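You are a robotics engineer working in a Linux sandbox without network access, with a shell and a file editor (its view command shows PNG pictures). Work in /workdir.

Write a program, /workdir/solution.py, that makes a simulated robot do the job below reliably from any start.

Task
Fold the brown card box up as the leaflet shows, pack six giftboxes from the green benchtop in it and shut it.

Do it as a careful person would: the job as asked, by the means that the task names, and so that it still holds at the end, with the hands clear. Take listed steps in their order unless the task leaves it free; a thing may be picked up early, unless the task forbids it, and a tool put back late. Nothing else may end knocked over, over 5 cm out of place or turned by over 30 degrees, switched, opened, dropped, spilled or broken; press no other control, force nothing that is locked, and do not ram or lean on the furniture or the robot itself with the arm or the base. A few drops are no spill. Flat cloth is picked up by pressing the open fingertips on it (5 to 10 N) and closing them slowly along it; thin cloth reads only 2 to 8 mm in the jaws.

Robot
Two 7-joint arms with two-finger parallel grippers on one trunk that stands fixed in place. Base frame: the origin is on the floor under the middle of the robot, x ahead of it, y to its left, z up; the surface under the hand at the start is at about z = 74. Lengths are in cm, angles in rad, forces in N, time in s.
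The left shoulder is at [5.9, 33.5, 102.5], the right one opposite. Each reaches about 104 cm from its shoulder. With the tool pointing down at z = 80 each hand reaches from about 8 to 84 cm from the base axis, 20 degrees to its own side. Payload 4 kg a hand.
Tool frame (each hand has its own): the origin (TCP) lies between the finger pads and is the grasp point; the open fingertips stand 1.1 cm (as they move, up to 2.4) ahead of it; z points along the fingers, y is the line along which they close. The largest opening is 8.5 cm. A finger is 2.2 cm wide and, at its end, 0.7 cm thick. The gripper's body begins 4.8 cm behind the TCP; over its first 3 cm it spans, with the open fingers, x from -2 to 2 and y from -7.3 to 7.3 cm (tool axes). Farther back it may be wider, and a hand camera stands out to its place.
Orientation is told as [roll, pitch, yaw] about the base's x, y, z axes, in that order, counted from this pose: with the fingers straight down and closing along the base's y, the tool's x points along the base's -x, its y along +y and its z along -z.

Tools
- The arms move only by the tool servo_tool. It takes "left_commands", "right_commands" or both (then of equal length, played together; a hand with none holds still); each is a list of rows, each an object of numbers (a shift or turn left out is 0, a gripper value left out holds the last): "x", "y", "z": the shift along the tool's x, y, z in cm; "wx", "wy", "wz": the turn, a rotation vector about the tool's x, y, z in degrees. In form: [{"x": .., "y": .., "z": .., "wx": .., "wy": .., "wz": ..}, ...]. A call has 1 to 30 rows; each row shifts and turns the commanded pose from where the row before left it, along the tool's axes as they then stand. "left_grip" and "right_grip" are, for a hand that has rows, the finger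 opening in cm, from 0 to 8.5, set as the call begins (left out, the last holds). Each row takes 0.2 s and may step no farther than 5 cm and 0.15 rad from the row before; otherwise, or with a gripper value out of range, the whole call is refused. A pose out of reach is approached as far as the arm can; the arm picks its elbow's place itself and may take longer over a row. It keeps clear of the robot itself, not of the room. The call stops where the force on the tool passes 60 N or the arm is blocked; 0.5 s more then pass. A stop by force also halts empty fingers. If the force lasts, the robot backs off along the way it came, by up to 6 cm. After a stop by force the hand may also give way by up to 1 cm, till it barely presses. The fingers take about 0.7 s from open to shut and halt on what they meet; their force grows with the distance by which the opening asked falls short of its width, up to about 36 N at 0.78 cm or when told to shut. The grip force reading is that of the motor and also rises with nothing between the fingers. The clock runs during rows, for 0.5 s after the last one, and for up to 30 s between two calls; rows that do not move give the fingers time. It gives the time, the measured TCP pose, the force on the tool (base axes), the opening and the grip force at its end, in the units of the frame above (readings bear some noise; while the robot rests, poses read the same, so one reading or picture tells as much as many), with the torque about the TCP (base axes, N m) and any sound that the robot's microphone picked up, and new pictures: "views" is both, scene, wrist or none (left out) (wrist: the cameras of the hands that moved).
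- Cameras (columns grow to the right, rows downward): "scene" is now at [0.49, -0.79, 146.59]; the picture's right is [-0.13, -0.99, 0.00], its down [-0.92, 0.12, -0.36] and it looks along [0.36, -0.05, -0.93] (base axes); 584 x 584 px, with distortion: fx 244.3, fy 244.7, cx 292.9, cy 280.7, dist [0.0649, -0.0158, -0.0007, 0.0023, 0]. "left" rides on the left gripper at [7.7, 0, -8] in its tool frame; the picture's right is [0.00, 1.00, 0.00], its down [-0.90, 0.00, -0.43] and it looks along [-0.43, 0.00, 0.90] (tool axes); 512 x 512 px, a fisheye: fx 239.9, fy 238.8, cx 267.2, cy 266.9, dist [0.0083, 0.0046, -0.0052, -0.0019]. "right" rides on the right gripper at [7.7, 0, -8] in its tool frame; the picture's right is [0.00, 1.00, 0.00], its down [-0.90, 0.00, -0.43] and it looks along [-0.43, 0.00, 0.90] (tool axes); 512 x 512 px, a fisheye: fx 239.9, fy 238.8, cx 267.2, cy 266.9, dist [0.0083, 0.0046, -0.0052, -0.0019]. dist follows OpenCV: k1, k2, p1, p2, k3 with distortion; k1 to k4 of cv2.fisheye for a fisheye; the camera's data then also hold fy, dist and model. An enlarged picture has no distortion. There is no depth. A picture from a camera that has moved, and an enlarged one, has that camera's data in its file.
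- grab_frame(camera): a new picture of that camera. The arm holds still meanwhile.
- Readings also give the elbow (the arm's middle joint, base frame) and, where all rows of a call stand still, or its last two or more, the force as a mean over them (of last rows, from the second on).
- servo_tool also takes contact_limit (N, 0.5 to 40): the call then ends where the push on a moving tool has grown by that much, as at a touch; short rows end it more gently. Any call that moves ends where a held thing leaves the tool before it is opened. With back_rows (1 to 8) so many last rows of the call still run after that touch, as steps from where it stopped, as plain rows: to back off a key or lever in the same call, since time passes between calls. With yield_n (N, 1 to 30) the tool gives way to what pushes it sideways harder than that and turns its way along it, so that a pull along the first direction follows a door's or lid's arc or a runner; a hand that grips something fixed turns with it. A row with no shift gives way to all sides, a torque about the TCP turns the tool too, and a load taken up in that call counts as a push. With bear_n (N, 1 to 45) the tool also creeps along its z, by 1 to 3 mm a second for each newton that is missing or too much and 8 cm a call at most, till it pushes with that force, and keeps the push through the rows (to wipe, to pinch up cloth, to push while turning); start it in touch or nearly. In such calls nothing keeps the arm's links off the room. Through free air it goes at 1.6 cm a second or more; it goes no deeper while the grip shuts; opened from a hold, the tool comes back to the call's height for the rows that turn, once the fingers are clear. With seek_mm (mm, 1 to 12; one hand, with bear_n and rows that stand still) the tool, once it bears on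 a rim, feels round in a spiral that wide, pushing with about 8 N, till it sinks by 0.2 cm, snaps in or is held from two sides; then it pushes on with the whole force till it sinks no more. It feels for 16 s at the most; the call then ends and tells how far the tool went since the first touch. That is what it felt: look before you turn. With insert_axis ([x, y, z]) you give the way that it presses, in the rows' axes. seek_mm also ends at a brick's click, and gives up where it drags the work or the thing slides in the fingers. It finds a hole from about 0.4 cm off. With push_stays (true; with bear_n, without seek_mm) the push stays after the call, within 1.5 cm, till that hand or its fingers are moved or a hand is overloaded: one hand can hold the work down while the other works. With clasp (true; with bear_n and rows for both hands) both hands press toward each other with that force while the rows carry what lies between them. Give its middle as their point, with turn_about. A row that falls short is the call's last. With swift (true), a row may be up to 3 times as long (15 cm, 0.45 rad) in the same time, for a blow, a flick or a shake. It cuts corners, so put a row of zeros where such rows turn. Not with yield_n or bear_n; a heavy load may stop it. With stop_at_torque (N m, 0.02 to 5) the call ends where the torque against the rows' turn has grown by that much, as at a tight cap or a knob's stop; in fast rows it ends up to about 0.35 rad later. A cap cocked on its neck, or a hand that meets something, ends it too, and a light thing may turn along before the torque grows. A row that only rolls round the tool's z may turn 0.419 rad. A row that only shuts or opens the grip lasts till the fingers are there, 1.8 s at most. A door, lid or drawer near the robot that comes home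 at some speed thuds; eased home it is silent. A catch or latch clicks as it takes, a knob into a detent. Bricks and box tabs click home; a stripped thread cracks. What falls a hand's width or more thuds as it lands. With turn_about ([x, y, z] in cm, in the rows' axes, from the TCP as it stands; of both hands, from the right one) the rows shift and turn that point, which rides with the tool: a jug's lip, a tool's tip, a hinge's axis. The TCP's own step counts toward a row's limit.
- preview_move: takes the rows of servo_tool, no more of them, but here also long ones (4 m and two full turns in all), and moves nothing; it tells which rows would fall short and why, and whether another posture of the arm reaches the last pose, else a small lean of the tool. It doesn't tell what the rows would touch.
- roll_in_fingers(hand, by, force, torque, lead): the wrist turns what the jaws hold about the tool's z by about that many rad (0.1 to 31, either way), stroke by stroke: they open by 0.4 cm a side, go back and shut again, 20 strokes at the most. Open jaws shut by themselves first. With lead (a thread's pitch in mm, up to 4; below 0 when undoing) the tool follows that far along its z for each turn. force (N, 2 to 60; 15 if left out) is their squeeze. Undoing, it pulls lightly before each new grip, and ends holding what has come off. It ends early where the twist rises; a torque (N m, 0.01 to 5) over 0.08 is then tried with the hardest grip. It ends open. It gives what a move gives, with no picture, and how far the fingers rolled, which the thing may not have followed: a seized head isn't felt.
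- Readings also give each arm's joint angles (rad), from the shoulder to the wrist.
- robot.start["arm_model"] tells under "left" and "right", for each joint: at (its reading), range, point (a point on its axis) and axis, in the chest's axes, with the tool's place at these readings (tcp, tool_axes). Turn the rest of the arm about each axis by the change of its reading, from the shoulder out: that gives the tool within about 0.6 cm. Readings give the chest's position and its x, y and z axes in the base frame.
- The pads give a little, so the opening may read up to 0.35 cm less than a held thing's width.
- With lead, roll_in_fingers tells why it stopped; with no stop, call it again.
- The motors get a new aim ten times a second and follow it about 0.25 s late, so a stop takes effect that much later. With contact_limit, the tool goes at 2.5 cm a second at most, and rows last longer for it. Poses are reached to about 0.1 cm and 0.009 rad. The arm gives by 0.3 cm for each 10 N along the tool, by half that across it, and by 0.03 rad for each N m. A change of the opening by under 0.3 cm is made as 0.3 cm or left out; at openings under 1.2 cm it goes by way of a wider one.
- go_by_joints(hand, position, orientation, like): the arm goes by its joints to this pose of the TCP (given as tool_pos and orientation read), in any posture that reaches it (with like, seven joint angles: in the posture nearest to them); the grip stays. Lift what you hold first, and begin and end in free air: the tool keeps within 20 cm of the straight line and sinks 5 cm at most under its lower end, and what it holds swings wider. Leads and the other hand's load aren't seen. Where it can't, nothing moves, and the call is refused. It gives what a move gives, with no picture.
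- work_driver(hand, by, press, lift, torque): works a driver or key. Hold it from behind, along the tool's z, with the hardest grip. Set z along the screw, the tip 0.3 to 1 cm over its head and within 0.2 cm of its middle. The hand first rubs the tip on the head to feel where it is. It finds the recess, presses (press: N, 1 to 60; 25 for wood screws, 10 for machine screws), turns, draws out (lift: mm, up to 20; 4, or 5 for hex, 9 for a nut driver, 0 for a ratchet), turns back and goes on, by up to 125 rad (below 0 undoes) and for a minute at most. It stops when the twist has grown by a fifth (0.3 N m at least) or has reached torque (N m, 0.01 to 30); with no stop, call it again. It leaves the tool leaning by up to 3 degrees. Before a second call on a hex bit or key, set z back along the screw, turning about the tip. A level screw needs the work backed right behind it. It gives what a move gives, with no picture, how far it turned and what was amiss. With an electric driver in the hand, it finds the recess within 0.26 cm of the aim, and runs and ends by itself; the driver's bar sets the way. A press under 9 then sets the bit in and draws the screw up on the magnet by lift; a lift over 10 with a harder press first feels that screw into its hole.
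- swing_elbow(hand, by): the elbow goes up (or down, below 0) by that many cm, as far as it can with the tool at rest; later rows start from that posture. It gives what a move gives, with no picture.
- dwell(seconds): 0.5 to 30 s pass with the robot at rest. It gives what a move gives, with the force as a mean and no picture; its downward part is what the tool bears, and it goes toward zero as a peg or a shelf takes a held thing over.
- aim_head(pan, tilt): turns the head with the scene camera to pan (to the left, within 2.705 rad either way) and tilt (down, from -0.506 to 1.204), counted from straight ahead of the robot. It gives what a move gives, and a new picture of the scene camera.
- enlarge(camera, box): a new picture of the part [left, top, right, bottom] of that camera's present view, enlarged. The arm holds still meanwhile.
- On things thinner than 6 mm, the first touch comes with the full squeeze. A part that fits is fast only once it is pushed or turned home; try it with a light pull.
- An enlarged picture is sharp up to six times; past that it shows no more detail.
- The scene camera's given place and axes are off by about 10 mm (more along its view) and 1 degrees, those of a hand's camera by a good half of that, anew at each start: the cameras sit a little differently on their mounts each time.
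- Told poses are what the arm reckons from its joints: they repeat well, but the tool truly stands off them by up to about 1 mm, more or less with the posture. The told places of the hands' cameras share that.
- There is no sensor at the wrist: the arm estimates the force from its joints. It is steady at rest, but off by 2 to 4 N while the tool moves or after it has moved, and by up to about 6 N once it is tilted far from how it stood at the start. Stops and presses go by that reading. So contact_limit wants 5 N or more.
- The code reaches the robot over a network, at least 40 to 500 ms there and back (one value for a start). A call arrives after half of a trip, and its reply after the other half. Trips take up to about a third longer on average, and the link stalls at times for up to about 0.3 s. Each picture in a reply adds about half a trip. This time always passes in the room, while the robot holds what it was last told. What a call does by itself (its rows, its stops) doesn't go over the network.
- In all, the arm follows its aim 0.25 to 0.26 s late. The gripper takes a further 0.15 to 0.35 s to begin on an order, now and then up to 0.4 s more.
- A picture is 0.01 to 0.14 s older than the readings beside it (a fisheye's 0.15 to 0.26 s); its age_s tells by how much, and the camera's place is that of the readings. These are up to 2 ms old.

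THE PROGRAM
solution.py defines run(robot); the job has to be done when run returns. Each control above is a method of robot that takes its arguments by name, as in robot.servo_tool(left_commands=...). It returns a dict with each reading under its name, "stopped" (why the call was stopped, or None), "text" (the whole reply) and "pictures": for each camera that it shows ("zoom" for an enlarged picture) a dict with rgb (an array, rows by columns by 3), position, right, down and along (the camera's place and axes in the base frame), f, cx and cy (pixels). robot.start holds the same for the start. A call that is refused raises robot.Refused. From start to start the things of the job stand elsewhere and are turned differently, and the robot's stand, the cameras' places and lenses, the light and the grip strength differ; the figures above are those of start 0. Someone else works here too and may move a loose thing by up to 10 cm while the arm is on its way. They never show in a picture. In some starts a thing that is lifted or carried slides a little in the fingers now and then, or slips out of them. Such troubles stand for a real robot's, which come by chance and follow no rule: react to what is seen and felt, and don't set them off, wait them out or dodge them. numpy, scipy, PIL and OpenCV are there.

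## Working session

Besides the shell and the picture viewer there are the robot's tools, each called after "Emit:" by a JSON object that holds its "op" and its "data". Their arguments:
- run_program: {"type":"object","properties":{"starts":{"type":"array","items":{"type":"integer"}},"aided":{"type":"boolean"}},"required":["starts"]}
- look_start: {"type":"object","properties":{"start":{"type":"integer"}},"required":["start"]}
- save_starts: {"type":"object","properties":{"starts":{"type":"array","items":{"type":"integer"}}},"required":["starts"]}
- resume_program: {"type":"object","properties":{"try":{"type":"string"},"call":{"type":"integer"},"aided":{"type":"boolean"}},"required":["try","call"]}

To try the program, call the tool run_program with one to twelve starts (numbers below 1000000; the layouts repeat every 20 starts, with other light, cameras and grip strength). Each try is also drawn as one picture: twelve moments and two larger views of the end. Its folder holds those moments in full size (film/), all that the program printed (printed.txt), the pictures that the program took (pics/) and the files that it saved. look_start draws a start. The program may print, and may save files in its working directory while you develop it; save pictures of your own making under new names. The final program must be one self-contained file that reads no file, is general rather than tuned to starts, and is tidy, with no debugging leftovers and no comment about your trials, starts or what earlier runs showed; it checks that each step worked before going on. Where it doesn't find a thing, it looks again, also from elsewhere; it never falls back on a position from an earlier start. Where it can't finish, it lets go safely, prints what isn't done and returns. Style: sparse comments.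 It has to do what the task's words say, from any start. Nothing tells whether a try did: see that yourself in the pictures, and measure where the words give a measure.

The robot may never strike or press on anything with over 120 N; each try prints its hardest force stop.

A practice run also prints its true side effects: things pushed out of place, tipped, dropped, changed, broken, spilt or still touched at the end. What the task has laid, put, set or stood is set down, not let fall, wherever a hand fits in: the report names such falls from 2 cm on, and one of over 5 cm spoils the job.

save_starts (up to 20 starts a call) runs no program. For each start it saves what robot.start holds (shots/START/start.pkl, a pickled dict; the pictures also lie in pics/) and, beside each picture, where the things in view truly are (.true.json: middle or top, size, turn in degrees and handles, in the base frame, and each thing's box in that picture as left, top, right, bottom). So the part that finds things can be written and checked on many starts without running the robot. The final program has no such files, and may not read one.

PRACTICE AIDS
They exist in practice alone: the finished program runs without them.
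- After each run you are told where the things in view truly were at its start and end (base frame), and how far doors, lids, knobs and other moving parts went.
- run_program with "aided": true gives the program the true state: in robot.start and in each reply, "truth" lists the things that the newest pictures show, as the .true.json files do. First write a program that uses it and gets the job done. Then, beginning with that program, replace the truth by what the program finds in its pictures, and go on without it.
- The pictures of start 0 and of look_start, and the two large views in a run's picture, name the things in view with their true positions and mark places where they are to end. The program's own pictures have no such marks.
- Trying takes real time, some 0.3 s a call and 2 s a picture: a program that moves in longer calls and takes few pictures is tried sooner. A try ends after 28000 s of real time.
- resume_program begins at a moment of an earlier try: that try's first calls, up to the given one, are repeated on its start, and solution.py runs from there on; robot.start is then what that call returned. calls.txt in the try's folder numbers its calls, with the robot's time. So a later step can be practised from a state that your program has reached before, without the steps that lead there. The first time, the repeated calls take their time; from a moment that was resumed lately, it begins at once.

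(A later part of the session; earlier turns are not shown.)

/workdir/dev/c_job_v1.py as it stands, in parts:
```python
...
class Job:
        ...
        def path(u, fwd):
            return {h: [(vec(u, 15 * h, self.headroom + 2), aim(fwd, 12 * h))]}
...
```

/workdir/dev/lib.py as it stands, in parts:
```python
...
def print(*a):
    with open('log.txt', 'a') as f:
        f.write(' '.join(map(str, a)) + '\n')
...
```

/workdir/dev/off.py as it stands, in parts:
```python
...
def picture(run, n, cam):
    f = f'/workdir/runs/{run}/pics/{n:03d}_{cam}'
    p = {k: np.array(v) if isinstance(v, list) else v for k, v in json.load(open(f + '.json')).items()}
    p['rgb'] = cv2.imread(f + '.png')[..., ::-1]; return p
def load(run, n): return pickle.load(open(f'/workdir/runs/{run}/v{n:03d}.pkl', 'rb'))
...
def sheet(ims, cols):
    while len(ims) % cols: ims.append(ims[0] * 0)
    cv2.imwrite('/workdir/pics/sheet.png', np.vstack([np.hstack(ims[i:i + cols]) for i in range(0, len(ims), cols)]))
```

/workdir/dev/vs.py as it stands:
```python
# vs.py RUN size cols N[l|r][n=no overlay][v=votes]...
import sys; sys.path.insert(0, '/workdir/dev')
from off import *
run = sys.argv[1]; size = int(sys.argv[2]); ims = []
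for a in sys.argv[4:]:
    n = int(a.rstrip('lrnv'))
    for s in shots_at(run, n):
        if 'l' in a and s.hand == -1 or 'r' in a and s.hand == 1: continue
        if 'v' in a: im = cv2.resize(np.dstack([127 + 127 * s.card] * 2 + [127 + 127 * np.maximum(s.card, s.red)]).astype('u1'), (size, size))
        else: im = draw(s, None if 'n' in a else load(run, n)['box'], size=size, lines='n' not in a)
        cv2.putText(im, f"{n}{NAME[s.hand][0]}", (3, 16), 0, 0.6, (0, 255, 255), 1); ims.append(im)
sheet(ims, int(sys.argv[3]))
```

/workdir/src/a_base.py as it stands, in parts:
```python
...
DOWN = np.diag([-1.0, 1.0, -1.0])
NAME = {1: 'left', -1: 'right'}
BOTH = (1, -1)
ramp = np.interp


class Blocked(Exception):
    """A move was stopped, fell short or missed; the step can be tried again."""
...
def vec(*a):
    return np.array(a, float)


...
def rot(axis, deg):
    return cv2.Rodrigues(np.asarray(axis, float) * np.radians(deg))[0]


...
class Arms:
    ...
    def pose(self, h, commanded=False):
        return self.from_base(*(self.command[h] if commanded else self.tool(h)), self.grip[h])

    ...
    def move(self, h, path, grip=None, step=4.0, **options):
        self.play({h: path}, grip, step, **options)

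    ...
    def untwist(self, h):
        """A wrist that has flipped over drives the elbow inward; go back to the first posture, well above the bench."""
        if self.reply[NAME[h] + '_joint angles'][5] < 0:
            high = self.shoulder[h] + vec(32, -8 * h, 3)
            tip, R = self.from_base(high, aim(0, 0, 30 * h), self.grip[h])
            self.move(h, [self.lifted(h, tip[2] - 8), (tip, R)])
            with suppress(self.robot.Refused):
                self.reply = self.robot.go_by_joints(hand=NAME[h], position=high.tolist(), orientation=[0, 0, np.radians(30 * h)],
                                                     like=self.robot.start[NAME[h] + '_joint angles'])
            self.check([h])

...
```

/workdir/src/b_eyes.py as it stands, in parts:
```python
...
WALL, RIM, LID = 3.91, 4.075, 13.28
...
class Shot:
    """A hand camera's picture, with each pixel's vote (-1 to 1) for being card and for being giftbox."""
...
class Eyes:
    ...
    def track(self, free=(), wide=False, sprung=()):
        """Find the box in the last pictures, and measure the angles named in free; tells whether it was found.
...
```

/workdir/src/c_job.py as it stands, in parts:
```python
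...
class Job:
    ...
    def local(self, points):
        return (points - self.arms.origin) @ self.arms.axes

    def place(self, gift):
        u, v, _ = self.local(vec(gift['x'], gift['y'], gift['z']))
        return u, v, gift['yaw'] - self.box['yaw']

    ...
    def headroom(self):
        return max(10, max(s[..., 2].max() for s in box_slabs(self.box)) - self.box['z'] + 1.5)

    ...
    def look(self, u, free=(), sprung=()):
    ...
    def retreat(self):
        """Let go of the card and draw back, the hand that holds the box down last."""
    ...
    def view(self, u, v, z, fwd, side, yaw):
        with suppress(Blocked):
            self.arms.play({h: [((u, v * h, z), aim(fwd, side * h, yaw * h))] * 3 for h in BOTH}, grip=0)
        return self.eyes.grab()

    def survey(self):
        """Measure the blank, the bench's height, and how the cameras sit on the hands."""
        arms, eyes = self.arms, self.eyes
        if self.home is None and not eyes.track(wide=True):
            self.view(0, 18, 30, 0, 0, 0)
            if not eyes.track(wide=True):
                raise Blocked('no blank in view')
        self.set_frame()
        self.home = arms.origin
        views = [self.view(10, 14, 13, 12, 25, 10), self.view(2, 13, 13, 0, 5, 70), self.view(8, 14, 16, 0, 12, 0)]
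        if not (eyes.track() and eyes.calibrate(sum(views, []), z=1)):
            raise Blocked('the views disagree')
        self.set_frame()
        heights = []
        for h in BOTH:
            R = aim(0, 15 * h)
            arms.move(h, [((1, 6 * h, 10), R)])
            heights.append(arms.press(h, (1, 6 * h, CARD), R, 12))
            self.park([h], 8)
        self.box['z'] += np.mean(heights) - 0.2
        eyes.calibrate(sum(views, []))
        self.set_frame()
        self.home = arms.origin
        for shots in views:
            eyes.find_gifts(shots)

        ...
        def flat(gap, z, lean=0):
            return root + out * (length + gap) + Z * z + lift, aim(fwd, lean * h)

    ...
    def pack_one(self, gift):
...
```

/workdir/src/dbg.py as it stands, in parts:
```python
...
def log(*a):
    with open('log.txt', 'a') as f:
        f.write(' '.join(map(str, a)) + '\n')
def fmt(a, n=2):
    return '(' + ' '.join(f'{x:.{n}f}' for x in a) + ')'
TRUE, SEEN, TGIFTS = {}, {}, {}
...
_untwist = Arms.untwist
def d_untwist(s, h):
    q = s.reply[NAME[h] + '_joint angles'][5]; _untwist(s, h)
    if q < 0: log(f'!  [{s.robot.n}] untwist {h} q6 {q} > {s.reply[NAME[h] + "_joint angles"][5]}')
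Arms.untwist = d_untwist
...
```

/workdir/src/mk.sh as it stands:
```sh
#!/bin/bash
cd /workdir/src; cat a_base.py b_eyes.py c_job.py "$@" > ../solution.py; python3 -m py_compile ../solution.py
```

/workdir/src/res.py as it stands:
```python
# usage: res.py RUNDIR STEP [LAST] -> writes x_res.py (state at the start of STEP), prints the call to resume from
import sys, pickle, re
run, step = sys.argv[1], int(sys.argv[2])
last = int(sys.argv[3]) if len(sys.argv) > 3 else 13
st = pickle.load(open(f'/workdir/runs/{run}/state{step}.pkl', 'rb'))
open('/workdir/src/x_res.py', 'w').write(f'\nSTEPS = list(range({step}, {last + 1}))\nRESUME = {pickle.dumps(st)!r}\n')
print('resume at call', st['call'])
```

```bash
cd /workdir; awk '/-- step 12/{f=1} f' runs/054_start13/log.txt | cut -c1-210
```

```text
-- step 12 at call 233
   gift (4 26 -8) room 0.5 slot (3.1, 5.9)
 [237] glance sh0.99 err(-0.0 -0.1)-0.0   
!  [242] carry:1024 stopped in row 4 (left hand): the held thing left the tool; the commanded pose is now the measured one
!RETREAT ['pack:1059', 'pack_one:1014', 'carry:1024'] stopped in row 4 (left hand): the held thing left the tool; 
 [246] look sh0.99 err(-0.1 0.0)+0.3   
   gift (3 25 -7) room 0.5 slot (3.1, 5.9)
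 [250] glance sh0.98 err(-0.1 -0.0)+0.1   
!  [255] carry:1024 stopped in row 11 (left hand): the held thing left the tool; the commanded pose is now the measured one
!RETREAT ['pack:1059', 'pack_one:1014', 'carry:1024'] stopped in row 11 (left hand): the held thing left the tool;
 [259] look sh0.96 err(-0.0 0.0)+0.3   
 [259] gifts seen 5 known 5 true 6
 [262] gifts seen 5 known 5 true 6
 [265] gifts seen 5 known 5 true 6
 [268] gifts seen 5 known 5 true 6
   gift (-1 -20 -20) room 0.5 slot (3.1, -5.9)
 [272] glance sh0.96 err(-0.1 0.0)+0.2   
 [272] gifts seen 5 known 5 true 6
 [279] carry sh0.97 err(0.0 -0.0)+0.3   
   held (0.0 0.0 -0.1) p4 0.79/0.69 true (-0.0 0.1 0.1) t0
 [285] look sh0.96 err(-0.1 0.0)+0.4   
 [285] gifts seen 4 known 5 true 6
 [288] gifts seen 5 known 5 true 6
 [291] gifts seen 5 known 5 true 6
 [294] gifts seen 5 known 5 true 6
   gift (-4 25 48) room 0.5 slot (3.1, 5.9)
   pack_one (-41.7 -12.0) room 8.8 rank 0 
 [298] glance sh0.97 err(-0.1 -0.1)+0.0   
 [298] gifts seen 4 known 5 true 6
 [305] carry sh0.98 err(-0.1 -0.1)+0.2   
   held (0.0 0.1 -0.2) p2 0.84/0.75 true (-0.1 0.0 -0.0) t0
 [311] look sh0.99 err(-0.1 0.0)+0.2   
 [311] gifts seen 5 known 5 true 6
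 [314] gifts seen 5 known 5 true 6
 [317] gifts seen 5 known 5 true 6
 [320] gifts seen 5 known 5 true 6
   gift (14 23 3) room 0.5 slot (-2.4, 5.9)
 [324] glance sh0.99 err(-0.1 -0.0)+0.2   
![324] gifts seen 5 known 5 true 6 1.5@(3 4 -1)
!  [328] carry:1023 stopped in row 4 (left hand): the held thing left the tool; the commanded pose is now the measured one
!RETREAT ['pack:1059', 'pack_one:1014', 'carry:1023'] stopped in row 4 (left hand): the held thing left the tool; 
 [332] look sh0.99 err(-0.1 0.0)+0.3   
 [332] gifts seen 5 known 5 true 6
 [335] gifts seen 5 known 5 true 6
 [338] gifts seen 5 known 5 true 6
 [341] gifts seen 5 known 5 true 6
   gift (14 23 3) room 0.5 slot (-2.4, 5.9)
 [345] glance sh0.99 err(-0.1 -0.1)+0.2   
![345] gifts seen 5 known 5 true 6 1.7@(3 4 -1)
 [352] carry sh0.98 err(-0.0 -0.1)+0.3   
   held (0.0 0.1 -0.0) p2 0.88/0.50 true (-0.2 0.0 0.2) t0
 [358] look sh0.99 err(-0.1 0.0)+0.3   
 [358] gifts seen 5 known 5 true 6
 [361] gifts seen 5 known 5 true 6
 [364] gifts seen 5 known 5 true 6
 [367] gifts seen 5 known 5 true 6
   gift (-11 -22 15) room 0.5 slot (-2.4, -5.9)
   pack_one (14.5 -12.0) room 7.2 rank 0 
 [371] glance sh0.99 err(0.0 -0.0)+0.5   
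 [371] gifts seen 4 known 5 true 6
 [378] carry sh0.97 err(-0.2 -0.0)+0.4   
   held (-0.0 0.0 0.0) p1 0.81/0.50 true (-0.1 0.0 0.3) t0
 [384] look sh0.99 err(-0.1 0.0)+0.4   
 [384] gifts seen 4 known 5 true 6
 [387] gifts seen 5 known 5 true 6
 [390] gifts seen 5 known 5 true 6
 [393] gifts seen 5 known 5 true 6
   gift (19 -22 24) room 0.5 slot (-2.4, 0)
 [397] glance sh0.99 err(0.1 -0.0)+0.4   
 [397] gifts seen 5 known 5 true 6
 [404] carry sh0.96 err(-0.1 -0.0)+0.5   
   held (-0.2 0.1 -0.1) p4 0.79/0.69 true (-0.2 0.1 0.1) t0
 [410] look sh0.99 err(-0.1 0.0)+0.3   
 [410] gifts seen 5 known 5 true 6
 [413] gifts seen 5 known 5 true 6
 [416] gifts seen 5 known 5 true 6
 [419] gifts seen 5 known 5 true 6
!CRASH ['ensure:1154', 'pack:1065'] GiveUp('only 5 giftboxes are in the box')
```

```bash
cd /workdir; grep "pack_one\|carry\|set_down" runs/054_start13/moves.txt | cut -c1-110 | head -70
```

```text
[235] pack_one:999 l (4.38 25.63 7.04) d(0.0 0.0 -0.0) F(0 0 2) w5.27 s41 q(54 50 114) 
[238] pack_one:1007 l (4.28 25.62 4.49) d(0.0 -0.0 0.0) F(-0 0 0) w5.27 s41 q(59 47 110) 
[239] pack_one:1008 l (4.32 25.64 0.55) d(0.0 -0.0 -0.1) F(1 0 0) w5.27 s40 q(67 42 103) 
[240] pack_one:1009 l (4.31 25.65 0.56) d(0.0 -0.1 -0.1) F(-0 0 -1) w4.16 s39 q(66 43 103) 
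[241] carry:1023 l (4.33 25.64 5.30) d(-0.0 0.0 -0.1) F(-0 1 -1) w4.16 s40 q(56 48 111) 
[242] carry:1024 l (3.19 18.89 5.26) d(0.0 0.0 0.0) F(0 1 1) w3.89 s40 q(56 49 100) 
[248] pack_one:999 l (3.09 25.08 6.91) d(-0.0 0.1 0.1) F(-2 1 1) w5.27 s41 q(55 49 110) 
[251] pack_one:1007 l (3.07 25.00 4.41) d(0.0 0.1 0.1) F(1 2 1) w5.27 s41 q(60 46 106) 
[252] pack_one:1008 l (3.08 25.01 0.45) d(0.0 0.1 0.0) F(0 0 1) w5.27 s40 q(69 42 98) 
[253] pack_one:1009 l (3.09 25.02 0.48) d(0.0 0.1 0.0) F(0 1 -0) w4.16 s40 q(69 42 99) 
[254] carry:1023 l (3.14 24.96 5.20) d(-0.0 0.1 0.0) F(0 1 -1) w4.16 s41 q(58 47 107) 
[255] carry:1024 l (3.05 5.78 5.19) d(0.0 0.0 0.0) F(-0 0 -0) w3.89 s42 q(52 55 88) 
[270] pack_one:999 r (-0.74 -20.46 7.00) d(-0.0 -0.0 -0.0) F(0 0 -1) w5.27 s24 q(37 39 107) 
[273] pack_one:1007 r (-0.50 -20.55 4.47) d(-0.0 -0.0 0.0) F(2 -0 1) w5.27 s24 q(41 35 103) 
[274] pack_one:1008 r (-0.52 -20.54 0.51) d(-0.0 -0.0 -0.0) F(-0 1 1) w5.27 s22 q(48 29 97) 
[275] pack_one:1009 r (-0.52 -20.55 0.51) d(-0.0 -0.0 -0.0) F(1 1 -1) w4.16 s22 q(47 29 97) 
[276] carry:1023 r (-0.54 -20.51 5.21) d(0.0 -0.0 0.0) F(-1 -0 -0) w4.16 s24 q(40 37 104) 
[277] carry:1024 r (3.06 -5.82 5.28) d(0.0 -0.1 -0.1) F(1 -1 1) w4.16 s32 q(42 49 110) 
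[280] carry:1033 r (3.03 -5.83 5.30) d(0.0 -0.1 -0.1) F(0 -1 0) w4.16 s32 q(42 49 110) 
[281] set_down:1038 r (3.07 -5.85 0.79) d(0.0 -0.0 -0.3) F(-0 -3 5) w4.16 s31 q(47 43 107) 
[282] set_down:1040 r (3.00 -5.79 7.05) d(0.1 -0.1 -0.2) F(1 1 -1) w4.81 s32 q(41 51 111) 
[296] pack_one:999 l (-3.76 24.56 7.09) d(0.1 0.1 -0.1) F(-0 1 1) w5.33 s57 q(54 70 129) 
[299] pack_one:1007 l (-3.72 24.67 4.51) d(0.1 0.1 -0.0) F(1 0 2) w5.33 s57 q(58 67 127) 
[300] pack_one:1008 l (-3.65 24.66 0.81) d(-0.0 0.1 -0.1) F(1 0 1) w5.33 s57 q(65 64 123) 
[301] pack_one:1009 l (-3.62 24.71 0.86) d(-0.0 0.0 -0.1) F(0 0 2) w4.16 s57 q(65 65 123) 
[302] carry:1023 l (-3.64 24.70 5.58) d(0.0 0.0 -0.1) F(0 1 -0) w4.16 s57 q(56 69 128) 
[303] carry:1024 l (3.15 5.88 5.54) d(-0.0 0.0 -0.1) F(1 0 0) w4.16 s53 q(47 66 98) 
[306] carry:1033 l (3.15 5.88 5.54) d(-0.1 0.0 -0.1) F(1 -0 0) w4.16 s53 q(47 66 98) 
[307] set_down:1038 l (3.10 5.92 2.73) d(0.0 0.0 0.0) F(0 0 3) w4.16 s52 q(49 63 97) 
[308] set_down:1040 l (3.08 5.88 8.86) d(0.0 0.0 -0.0) F(1 0 -0) w4.81 s53 q(43 70 100) 
[322] pack_one:999 l (13.83 23.02 6.98) d(-0.0 0.0 0.0) F(1 1 1) w5.36 s51 q(57 63 109) 
[325] pack_one:1007 l (13.77 23.19 4.41) d(0.0 -0.0 0.1) F(0 0 2) w5.36 s51 q(60 61 104) 
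[326] pack_one:1008 l (13.80 23.17 0.46) d(0.0 0.0 0.0) F(1 0 2) w5.36 s50 q(65 56 101) 
[327] pack_one:1009 l (13.88 23.18 0.51) d(-0.1 -0.0 -0.0) F(-1 1 0) w4.16 s50 q(65 57 102) 
[328] carry:1023 l (13.91 23.20 5.27) d(0.0 0.0 0.0) F(1 0 -0) w3.89 s51 q(59 61 105) 
[343] pack_one:999 l (13.84 22.93 6.96) d(-0.1 0.1 0.0) F(0 1 2) w5.27 s53 q(58 64 108) 
[346] pack_one:1007 l (13.65 23.09 4.48) d(0.0 0.1 0.0) F(-0 1 0) w5.27 s52 q(61 61 104) 
[347] pack_one:1008 l (13.73 23.07 0.50) d(-0.1 0.2 -0.0) F(1 -0 1) w5.27 s51 q(66 57 101) 
[348] pack_one:1009 l (13.74 23.12 0.47) d(-0.1 0.1 0.0) F(-0 1 0) w4.16 s51 q(66 57 102) 
[349] carry:1023 l (13.77 23.02 5.22) d(-0.0 0.1 0.0) F(-0 1 -1) w4.16 s52 q(60 62 105) 
[350] carry:1024 l (-2.44 5.87 5.23) d(0.0 0.0 -0.0) F(1 3 1) w4.16 s48 q(59 57 73) 
[353] carry:1033 l (-2.49 5.88 5.24) d(0.0 0.0 -0.0) F(1 3 0) w4.16 s48 q(59 57 73) 
[354] set_down:1038 l (-2.49 5.79 0.71) d(0.0 0.0 0.0) F(-0 0 1) w4.16 s47 q(66 52 69) 
[355] set_down:1040 l (-2.41 5.80 6.89) d(-0.1 -0.0 -0.1) F(-1 0 -0) w4.81 s48 q(56 59 76) 
[369] pack_one:999 r (-11.18 -22.30 6.97) d(-0.0 -0.0 0.0) F(2 -1 1) w5.36 s42 q(44 55 126) 
[372] pack_one:1007 r (-11.15 -22.14 4.42) d(-0.1 -0.1 0.1) F(-1 -1 -2) w5.36 s42 q(49 52 123) 
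[373] pack_one:1008 r (-11.14 -22.22 0.72) d(-0.1 -0.0 0.0) F(2 -2 1) w5.36 s41 q(56 47 118) 
[374] pack_one:1009 r (-11.10 -22.18 0.67) d(-0.1 -0.0 0.1) F(-0 -2 0) w4.16 s41 q(56 47 118) 
[375] carry:1023 r (-11.02 -22.17 5.46) d(-0.1 -0.0 -0.0) F(0 -0 -0) w4.16 s42 q(47 53 125) 
[376] carry:1024 r (-2.34 -5.86 5.45) d(-0.1 -0.0 0.0) F(1 0 1) w4.16 s44 q(39 61 111) 
[379] carry:1033 r (-2.29 -5.88 5.47) d(-0.1 -0.0 -0.0) F(1 -0 2) w4.16 s44 q(39 61 110) 
[380] set_down:1038 r (-2.34 -5.85 0.88) d(-0.0 -0.1 -0.2) F(-1 -0 7) w4.16 s43 q(44 55 108) 
[381] set_down:1040 r (-2.30 -5.84 7.03) d(-0.0 -0.0 -0.0) F(-2 -0 1) w4.81 s43 q(38 62 111) 
[395] pack_one:999 r (18.56 -22.17 7.03) d(-0.0 -0.1 -0.0) F(-1 -1 -1) w5.27 s53 q(56 70 157) 
[398] pack_one:1007 r (18.46 -21.93 4.55) d(-0.1 -0.2 -0.1) F(-0 0 1) w5.27 s53 q(58 68 158) 
[399] pack_one:1008 r (18.49 -21.94 0.52) d(-0.1 -0.2 -0.0) F(1 -1 0) w5.27 s53 q(61 65 156) 
[400] pack_one:1009 r (18.47 -21.94 0.50) d(-0.1 -0.2 0.0) F(-0 -1 0) w4.16 s53 q(61 65 156) 
[401] carry:1023 r (18.52 -21.83 5.23) d(-0.1 -0.1 -0.0) F(0 -0 -0) w4.16 s53 q(57 69 158) 
[402] carry:1024 r (-2.44 0.04 5.26) d(0.0 -0.0 -0.0) F(0 -0 -1) w4.16 s42 q(52 55 91) 
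[405] carry:1033 r (-2.26 0.05 5.26) d(0.0 -0.1 -0.0) F(0 -0 -1) w4.16 s42 q(52 55 91) 
[406] set_down:1038 r (-2.19 0.09 0.81) d(0.0 0.0 0.0) F(0 -1 2) w4.16 s41 q(57 50 87) 
[407] set_down:1040 r (-2.16 0.08 6.97) d(-0.0 0.0 -0.1) F(-1 0 -2) w4.81 s42 q(50 57 93) 
```

```bash
cd /workdir; python3 - <<'E'
import pickle
for n in (246,259,262,311,419):
    try:
        v=pickle.load(open(f'runs/054_start13/v{n:03d}.pkl','rb'))
    except Exception as e: print(n,e); continue
    import numpy as np
    b=v['box']; c,s=np.cos(np.radians(b['yaw'])),np.sin(np.radians(b['yaw']))
    print(n,[(round((g['centre'][0]-b['x'])*c+(g['centre'][1]-b['y'])*s,1),round(-(g['centre'][0]-b['x'])*s+(g['centre'][1]-b['y'])*c,1),round(g['centre'][2]-74,1),g.get('tilt')) for g in v['gifts']])
E
python3 dev/vs.py 054_start13 400 4 258l 259r 261l 262r 310l 311r 418l 419r; ls runs/054_start13/pics | sed -n '60,80p' | tr '\n' ' '; grep -h "left the tool" runs/054_start*/log.txt | grep -v RETREAT | cut -c1-90
```

```text
246 [(np.float64(3.0), np.float64(25.0), 0.8, 0), (np.float64(-0.7), np.float64(-20.6), 0.8, 0), (np.float64(-11.0), np.float64(-22.3), 0.8, 0), (np.float64(13.7), np.float64(23.0), 0.8, 0), (np.float64(-3.8), np.float64(24.5), 0.8, 0), (np.float64(18.5), np.float64(-22.3), 0.8, 0)]
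259 [(np.float64(2.9), np.float64(5.4), 1.1, 180), (np.float64(-0.7), np.float64(-20.6), 0.8, 0), (np.float64(-11.1), np.float64(-22.3), 0.8, 0), (np.float64(13.7), np.float64(23.0), 0.8, 0), (np.float64(-3.8), np.float64(24.5), 0.8, 0), (np.float64(18.5), np.float64(-22.3), 0.8, 0)]
262 [Errno 2] No such file or directory: 'runs/054_start13/v262.pkl'
311 [(np.float64(2.9), np.float64(5.4), 1.1, 180), (np.float64(3.2), np.float64(-5.8), 1.1, 0), (np.float64(2.9), np.float64(5.8), 2.7, 0), (np.float64(-11.0), np.float64(-22.3), 0.8, 0), (np.float64(13.7), np.float64(23.0), 0.8, 0), (np.float64(18.6), np.float64(-22.3), 0.8, 0)]
419 [Errno 2] No such file or directory: 'runs/054_start13/v419.pkl'
146_left.png 147_right.json 147_right.png 155_left.json 155_left.png 156_right.json 156_right.png 184_left.json 184_left.png 185_right.json 185_right.png 188_left.json 188_left.png 189_right.json 189_right.png 202_left.json 202_left.png 203_right.json 203_right.png 210_left.json 210_left.png !  [242] carry:1024 stopped in row 4 (left hand): the held thing left the tool; the comman
!  [255] carry:1024 stopped in row 11 (left hand): the held thing left the tool; the comma
!  [328] carry:1023 stopped in row 4 (left hand): the held thing left the tool; the comman
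!  [265] carry:1024 stopped in row 8 (right hand): the held thing left the tool; the comma
!  [329] carry:1024 stopped in row 5 (right hand): the held thing left the tool; the commaTraceback (most recent call last):
  File "/workdir/dev/vs.py", line 7, in <module>
    for s in shots_at(run, n):
             ~~~~~~~~^^^^^^^^
  File "/workdir/dev/off.py", line 18, in shots_at
    return [Shot(h, picture(run, k, NAME[h]), w[h]) for h, k in ((1, a), (-1, b))]
                    ~~~~~~~^^^^^^^^^^^^^^^^^
  File "/workdir/dev/off.py", line 6, in picture
    p = {k: np.array(v) if isinstance(v, list) else v for k, v in json.load(open(f + '.json')).items()}
                                                                            ~~~~^^^^^^^^^^^^^
FileNotFoundError: [Errno 2] No such file or directory: '/workdir/runs/054_start13/pics/292_left.json'
```

```bash
cd /workdir; cat dev/vs.py dev/off.py; python3 - <<'E'
from PIL import Image
ims=[Image.open(f'/workdir/runs/054_start13/pics/{n}.png').convert('RGB') for n in ('258_left','259_right','261_left','310_left')]
W=Image.new('RGB',(1024,1024))
for i,im in enumerate(ims): W.paste(im,(512*(i%2),512*(i//2)))
W.save('/workdir/pics/sheet.png')
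E
```

```text
# vs.py RUN size cols N[l|r][n=no overlay][v=votes]...
import sys; sys.path.insert(0, '/workdir/dev')
from off import *
run = sys.argv[1]; size = int(sys.argv[2]); ims = []
for a in sys.argv[4:]:
    n = int(a.rstrip('lrnv'))
    for s in shots_at(run, n):
        if 'l' in a and s.hand == -1 or 'r' in a and s.hand == 1: continue
        if 'v' in a: im = cv2.resize(np.dstack([127 + 127 * s.card] * 2 + [127 + 127 * np.maximum(s.card, s.red)]).astype('u1'), (size, size))
        else: im = draw(s, None if 'n' in a else load(run, n)['box'], size=size, lines='n' not in a)
        cv2.putText(im, f"{n}{NAME[s.hand][0]}", (3, 16), 0, 0.6, (0, 255, 255), 1); ims.append(im)
sheet(ims, int(sys.argv[3]))
import pickle, glob, json, time, sys, os
exec(open('/workdir/src/a_base.py').read() + open('/workdir/src/b_eyes.py').read())
W = float(os.environ.get('W', 0))
def picture(run, n, cam):
    f = f'/workdir/runs/{run}/pics/{n:03d}_{cam}'
    p = {k: np.array(v) if isinstance(v, list) else v for k, v in json.load(open(f + '.json')).items()}
    p['rgb'] = cv2.imread(f + '.png')[..., ::-1]; return p
def load(run, n): return pickle.load(open(f'/workdir/runs/{run}/v{n:03d}.pkl', 'rb'))
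def index(run, n):
    """picture numbers of the two grabs that end at call n"""
    calls = [l.split() for l in open(f'/workdir/runs/{run}/calls.txt')]
    k = sum(c[3] == 'grab_frame' for c in calls if c[0].isdigit() and int(c[0]) > n)
    nums = sorted(int(os.path.basename(f).split('_')[0]) for f in glob.glob(f'/workdir/runs/{run}/pics/*.png') if not os.path.basename(f).startswith('000'))
    return nums[-k - 2], nums[-k - 1]
def shots_at(run, n):
    a, b = index(run, n) if n else (0, 0)
    w = (load(run, n).get('width') if os.path.exists(f'/workdir/runs/{run}/v{n:03d}.pkl') else None) or {1: W, -1: W}
    return [Shot(h, picture(run, k, NAME[h]), w[h]) for h, k in ((1, a), (-1, b))]
def fresh(): return {**dict.fromkeys(['x', 'y', 'yaw', *PANELS, *MOUNT[1], *MOUNT[-1]], 0.0), 'z': 74.0}
def draw(shot, state, model=None, layer='card', size=None, lines=True):
    model = model or box_slabs
    im = np.ascontiguousarray(shot.picture['rgb'][..., ::-1]); k = 2; im = cv2.resize(im, None, fx=k, fy=k, interpolation=cv2.INTER_CUBIC)
    if lines:
        sl = model(state); which, n, off = shot.edges(sl, state, layer, 4)
        for s in sl: cv2.polylines(im, [np.round(16 * (k * shot.project(s[1], state) + 0.5)).astype('i4')], True, (255, 0, 0), 1, cv2.LINE_AA, 4)
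        mid = shot.project(np.hstack([(s + np.roll(s, -1, 1)) / 2 for s in sl])[which], state)
        for q, o in zip(mid + n * off[:, None], off): cv2.circle(im, tuple(np.round(k * q + 0.5).astype(int).tolist()), 2, (0, 255, 0) if abs(o) < 1 else (0, 0, 255), -1)
    return cv2.resize(im, (size, size), interpolation=cv2.INTER_AREA) if size else im
def sheet(ims, cols):
    while len(ims) % cols: ims.append(ims[0] * 0)
    cv2.imwrite('/workdir/pics/sheet.png', np.vstack([np.hstack(ims[i:i + cols]) for i in range(0, len(ims), cols)]))Traceback (most recent call last):
  File "<stdin>", line 2, in <module>
    fp = builtins.open(filename, "rb")
FileNotFoundError: [Errno 2] No such file or directory: '/workdir/runs/054_start13/pics/261_left.png'
```

View /workdir/pics/sheet.png

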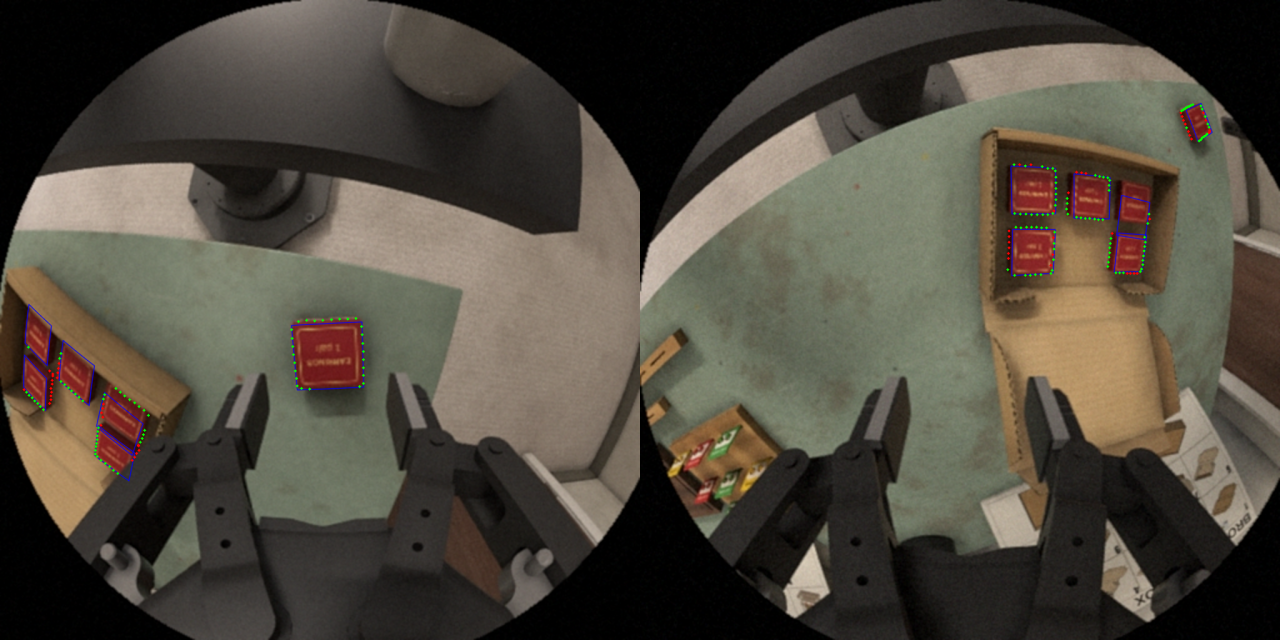

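```bash
cd /workdir; ls runs/054_start13/pics | grep png | tail -75 | tr '\n' ' '; sed -n '255,270p' runs/054_start13/calls.txt | cut -c1-100; grep -c . runs/054_start13/calls.txt
```

```text
307_left.png 308_right.png 310_left.png 311_right.png 314_left.png 315_right.png 321_left.png 322_right.png 327_left.png 328_right.png 330_left.png 331_right.png 334_left.png 335_right.png 337_left.png 338_right.png 341_left.png 342_right.png 348_left.png 349_right.png 354_left.png 355_right.png 357_left.png 358_right.png 361_left.png 362_right.png 364_left.png 365_right.png 368_left.png 369_right.png 376_left.png 377_right.png 379_left.png 380_right.png 382_left.png 383_right.png 385_left.png 386_right.png 389_left.png 390_right.png 397_left.png 398_right.png 403_left.png 404_right.png 406_left.png 407_right.png 409_left.png 410_right.png 412_left.png 413_right.png 416_left.png 417_right.png 424_left.png 425_right.png 430_left.png 431_right.png 433_left.png 434_right.png 436_left.png 437_right.png 439_left.png 440_right.png 443_left.png 444_right.png 451_left.png 452_right.png 457_left.png 458_right.png 460_left.png 461_right.png 463_left.png 464_right.png 466_left.png 467_right.png 468_scene.png 255 550.8 s servo_tool
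256 553.3 s servo_tool
257 555.1 s servo_tool
258 555.2 s grab_frame
259 555.4 s grab_frame
260 558.6 s servo_tool
261 558.8 s grab_frame
262 559.0 s grab_frame
263 561.6 s servo_tool
264 561.7 s grab_frame
265 561.9 s grab_frame
266 564.0 s servo_tool
267 564.1 s grab_frame
268 564.3 s grab_frame
269 564.8 s preview_move
270 567.8 s servo_tool
420
```

```bash
cd /workdir; python3 - <<'E'
from PIL import Image
import glob
fs=sorted(glob.glob('/workdir/runs/054_start13/pics/*t.png'))
calls=[l.split() for l in open('/workdir/runs/054_start13/calls.txt')]
g=[int(c[0]) for c in calls if c[0].isdigit() and c[3]=='grab_frame']
fs=[f for f in fs if '/000_' not in f]
m=dict(zip(g,fs))
ims=[Image.open(m[n]).convert('RGB') for n in (258,259,310,418)]
W=Image.new('RGB',(1024,1024))
for i,im in enumerate(ims): W.paste(im,(512*(i%2),512*(i//2)))
W.save('/workdir/pics/sheet.png'); print([m[n] for n in (258,259,310,418)])
E
```

```text
['/workdir/runs/054_start13/pics/300_left.png', '/workdir/runs/054_start13/pics/301_right.png', '/workdir/runs/054_start13/pics/354_left.png', '/workdir/runs/054_start13/pics/466_left.png']
```

View /workdir/pics/sheet.png

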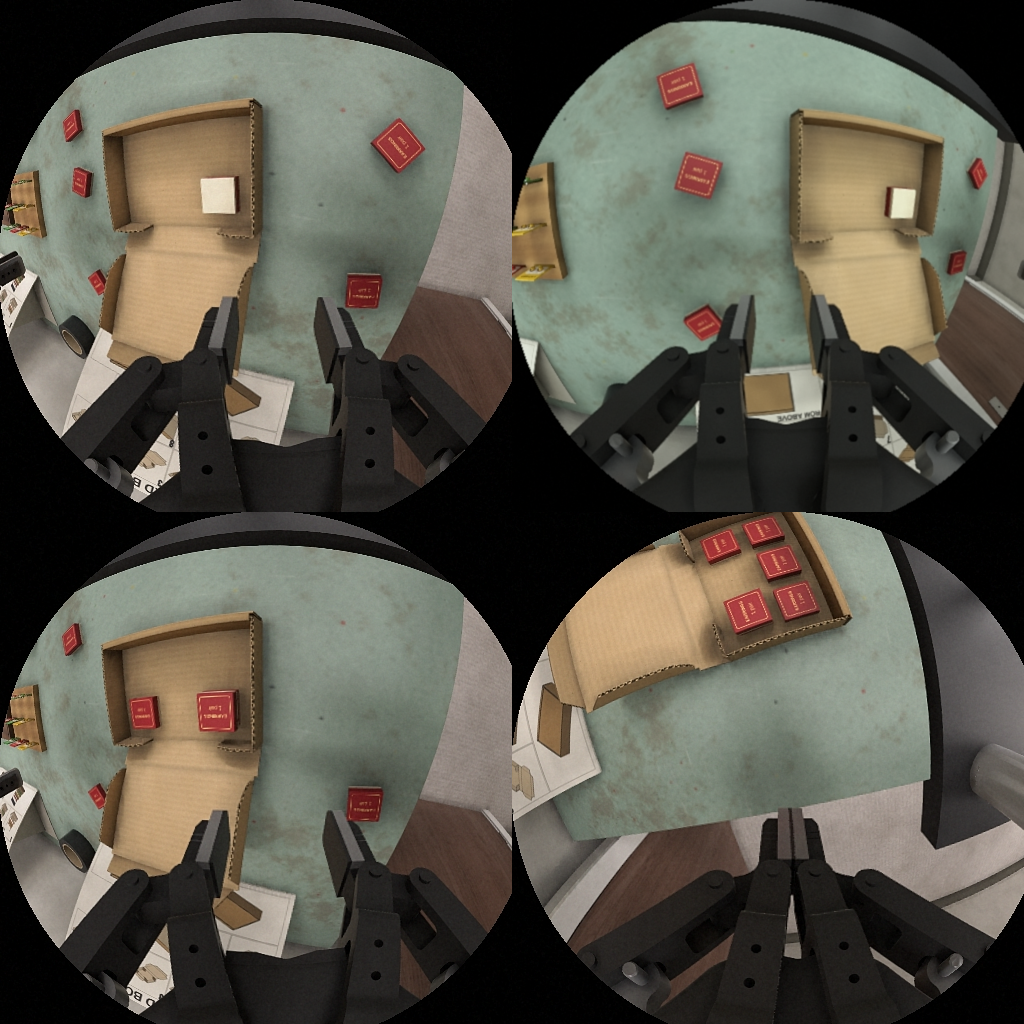

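```bash
cd /workdir
python3 - <<'E'
p='/workdir/src/a_base.py'; s=open(p).read()
s=s.replace("""BOTH = (1, -1)
""","""BOTH = (1, -1)
POSTURE = [-0.2, 0.45, -0.65, 1.45, 0.3, 1.35, 2.6]  # the elbow out, and the wrist free to turn the hand inward
""")
s=s.replace('''        """A wrist that has flipped over drives the elbow inward; go back to the first posture, well above the bench."""
        if self.reply[NAME[h] + '_joint angles'][5] < 0:''','''        """A wrist that is flipped or wound up drives the elbow inward; change the posture, well above the bench."""
        if min(self.reply[NAME[h] + '_joint angles'][5:]) < 0:''')
s=s.replace('''                self.reply = self.robot.go_by_joints(hand=NAME[h], position=high.tolist(), orientation=[0, 0, np.radians(30 * h)],
                                                     like=self.robot.start[NAME[h] + '_joint angles'])''','''                self.reply = self.robot.go_by_joints(hand=NAME[h], position=high.tolist(),
                                                     orientation=[0, 0, np.radians(30 * h)], like=POSTURE)''')
open(p,'w').write(s)
p='/workdir/src/c_job.py'; s=open(p).read()
s=s.replace('''        arms, eyes = self.arms, self.eyes
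        if self.home is None and not eyes.track(wide=True):''','''        arms, eyes = self.arms, self.eyes
        for h in BOTH:
            arms.untwist(h)
        if self.home is None and not eyes.track(wide=True):''')
open(p,'w').write(s)
p='/workdir/src/dbg.py'; s=open(p).read()
s=s.replace("""    q = s.reply[NAME[h] + '_joint angles'][5]; _untwist(s, h)
    if q < 0: log(f'!  [{s.robot.n}] untwist {h} q6 {q} > {s.reply[NAME[h] + "_joint angles"][5]}')""","""    q = s.reply[NAME[h] + '_joint angles'][5:]; _untwist(s, h); r = s.reply[NAME[h] + '_joint angles'][5:]
    if min(q) < 0: log(f'{"!" if min(r) < 0 else " "}  [{s.robot.n}] untwist {h} {q} > {r}')""")
open(p,'w').write(s)
E
cat > src/x_drop.py <<'E'

DROPS = [(3.1, 9.0), (3.1, 10.2), (-3.0, 9.6), (-3.0, 11.0), (0, 11.8), (0, 8.4)]
def x_pack(j):
    arms = j.arms
    gifts = sorted(j.eyes.gifts, key=lambda g: j.place(g)[1])
    gifts = [gifts[k] for k in (0, 5, 1, 4, 2, 3)]
    for k, ((du, dv), g) in enumerate(zip(DROPS, gifts)):
        def carry(h, R, held, slot, depth):
            z = depth + RIM + 0.65; u, v, _ = arms.pose(h)[0]
            arms.move(h, [((u, v, z), R)], step=1.2, carrying=True)
            turn = rot(Z, TURNS[k]) @ held
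            arms.move(h, [((min(u, 3.1), v, z), R), ((du, (dv + 0.3) * h, z), turn)], step=2.5, carrying=True)
            arms.move(h, [((du, (dv + 0.3) * h, z), turn), ((du, (dv - 3) * h, z), turn)], step=1.2, grip=5.2)
            raise Blocked('dropped')
        j.carry = carry
        try: j.pack_one(g)
        except Blocked as e: j.retreat()
        j.look(6); shots = list(j.eyes.shots); true = dict(TGIFTS)
        for a in ((2, 13, j.headroom(), 0, 5, 70), (-6, 22, j.headroom() + 4, 0, 5, 70), (14, 22, j.headroom() + 4, 0, 5, 70)):
            shots += j.view(*a)
        pickle.dump(dict(shots=[(s.hand, s.picture) for s in shots], box=dict(j.box), true=list(true.values())), open(f'drop{k}.pkl', 'wb'))
        log('!drop', k, [(fmt(j.local(vec(*p)), 1), t['tilt']) for p, t in true.items() if abs(j.local(vec(*p))[1]) < 17])
TURNS = [0, 5, 15, 0, 10, 20]
Job.pack = x_pack
E
python3 src/res.py 054_start1 12 12; src/mk.sh dbg.py x_res.py x_drop.py
```

```text
resume at call 239
```

Emit:
{"op": "resume_program", "data": {"try": "054_start1", "call": 239, "aided": true}}

```text
start 1: the program ran to its end; ended at 828 s after 153 calls; force stops 0; side effects: giftbox was let fall 4 cm into its place; giftbox was let fall 4 cm into its place; giftbox was let fall 4 cm into its place; giftbox was let fall 3 cm into its place; giftbox was let fall 3 cm into its place; picture: runs/055_start1/film.png
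truly, at the start (base frame, cm): brown card box middle [38.3, -2.6, 74.1], turned -74.0 degrees; giftbox middle [48.8, 20.1, 74.8], turned -81.0 degrees; brown card box inside top [38.5, -2.6, 74.3], turned -74.0 degrees; giftbox middle [42.3, -32.3, 74.8], turned -53.0 degrees; giftbox middle [49.8, -19.8, 74.8], turned -105.0 degrees; giftbox middle [24.5, -25.0, 74.8], turned -63.0 degrees; giftbox middle [30.3, 20.3, 74.8], turned -69.0 degrees; giftbox middle [37.0, 19.7, 74.8], turned -82.0 degrees; brown card box left lid wing middle [52.5, 13.1, 74.1], turned to 0.0 degrees (shut 90.0, open 0.0); brown card box left back ear middle [43.7, 11.5, 74.1], turned to 0.0 degrees (shut 90.0, open 0.0); brown card box lid middle [55.4, 2.3, 74.1], turned to 0.0 degrees (shut 90.0, open 0.0); brown card box lid flap middle [63.2, 4.6, 74.1], turned to 0.0 degrees (shut 90.0, open 0.0); brown card box back wall middle [47.1, -0.1, 74.1], turned to -0.0 degrees (shut 90.0, open 0.0); brown card box left side middle [35.0, 9.0, 74.1], turned to 0.0 degrees (shut 90.0, open 0.0); brown card box right back ear middle [50.4, -11.7, 74.1], turned to 0.0 degrees (shut 90.0, open 0.0); brown card box right side middle [41.7, -14.3, 74.1], turned to 0.0 degrees (shut 90.0, open 0.0)
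truly, at the end (base frame, cm): 
truly, parts that move: brown card box left lid wing turns from 90 (shut) to 0 (open) degrees: 0 at the start, 0 to 158 on the way, 94.1 at the end; brown card box left back ear turns from 90 (shut) to 0 (open) degrees: 0 at the start, -54.2 to 151 on the way, 87.4 at the end; brown card box lid turns from 90 (shut) to 0 (open) degrees: 0 at the start, -0.2 to 1.2 on the way, 0.1 at the end; brown card box lid flap turns from 90 (shut) to 0 (open) degrees: 0 at the start, 0 to 60.7 on the way, 48.5 at the end; brown card box back wall turns from 90 (shut) to 0 (open) degrees: -0 at the start, -0.6 to 47.5 on the way, 38 at the end; brown card box left side turns from 90 (shut) to 0 (open) degrees: 0 at the start, 0 to 153 on the way, 89.9 at the end; brown card box right back ear turns from 90 (shut) to 0 (open) degrees: 0 at the start, -41.1 to 152.7 on the way, 88.4 at the end; brown card box right side turns from 90 (shut) to 0 (open) degrees: 0 at the start, 0 to 149.5 on the way, 89.9 at the end
```

```bash
cd /workdir; grep "^!" runs/055_start1/log.txt | cut -c1-250; cat > dev/dr.py <<'E'
import sys; sys.path.insert(0,'/workdir/dev')
from off import *
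def case(run,k):
    d=pickle.load(open(f'/workdir/runs/{run}/drop{k}.pkl','rb'))
    return [Shot(h,p,0 if i>1 else 4.8) for i,(h,p) in enumerate(d['shots'])],d['box'],d['true']
if __name__=='__main__':
    sh,_,_=case(sys.argv[1],int(sys.argv[2]))
    sheet([np.ascontiguousarray(s.picture['rgb'][..., ::-1]) for s in sh[:4]],2)
E
python3 dev/dr.py 055_start1 5
```

```text
!RETREAT ['x_pack:1328', 'pack_one:1017', 'carry:1326'] dropped
!drop 0 [('(2.9 -4.9 1.2)', 180), ('(-19.1 -16.9 0.9)', 0)]
!RETREAT ['x_pack:1328', 'pack_one:1017', 'carry:1326'] dropped
!drop 1 [('(3.0 -4.9 1.2)', 180), ('(3.0 5.5 1.2)', 180), ('(-19.1 -16.9 0.9)', 0)]
!RETREAT ['x_pack:1328', 'pack_one:1017', 'carry:1326'] dropped
!drop 2 [('(3.0 -4.9 1.2)', 180), ('(2.9 5.5 1.2)', 180), ('(-4.1 -5.4 1.2)', 180), ('(-19.1 -16.9 0.9)', 0)]
!RETREAT ['x_pack:1328', 'pack_one:1017', 'carry:1326'] dropped
!drop 3 []
!RETREAT ['x_pack:1328', 'pack_one:1017', 'carry:1326'] dropped
!drop 4 []
!RETREAT ['x_pack:1328', 'pack_one:1017', 'carry:1326'] dropped
!drop 5 []
!DONE 392 calls 347s S:90/90 EF:90/90 EB:87/88 F:89/94/85 B:38/0/48 W:94/95
```

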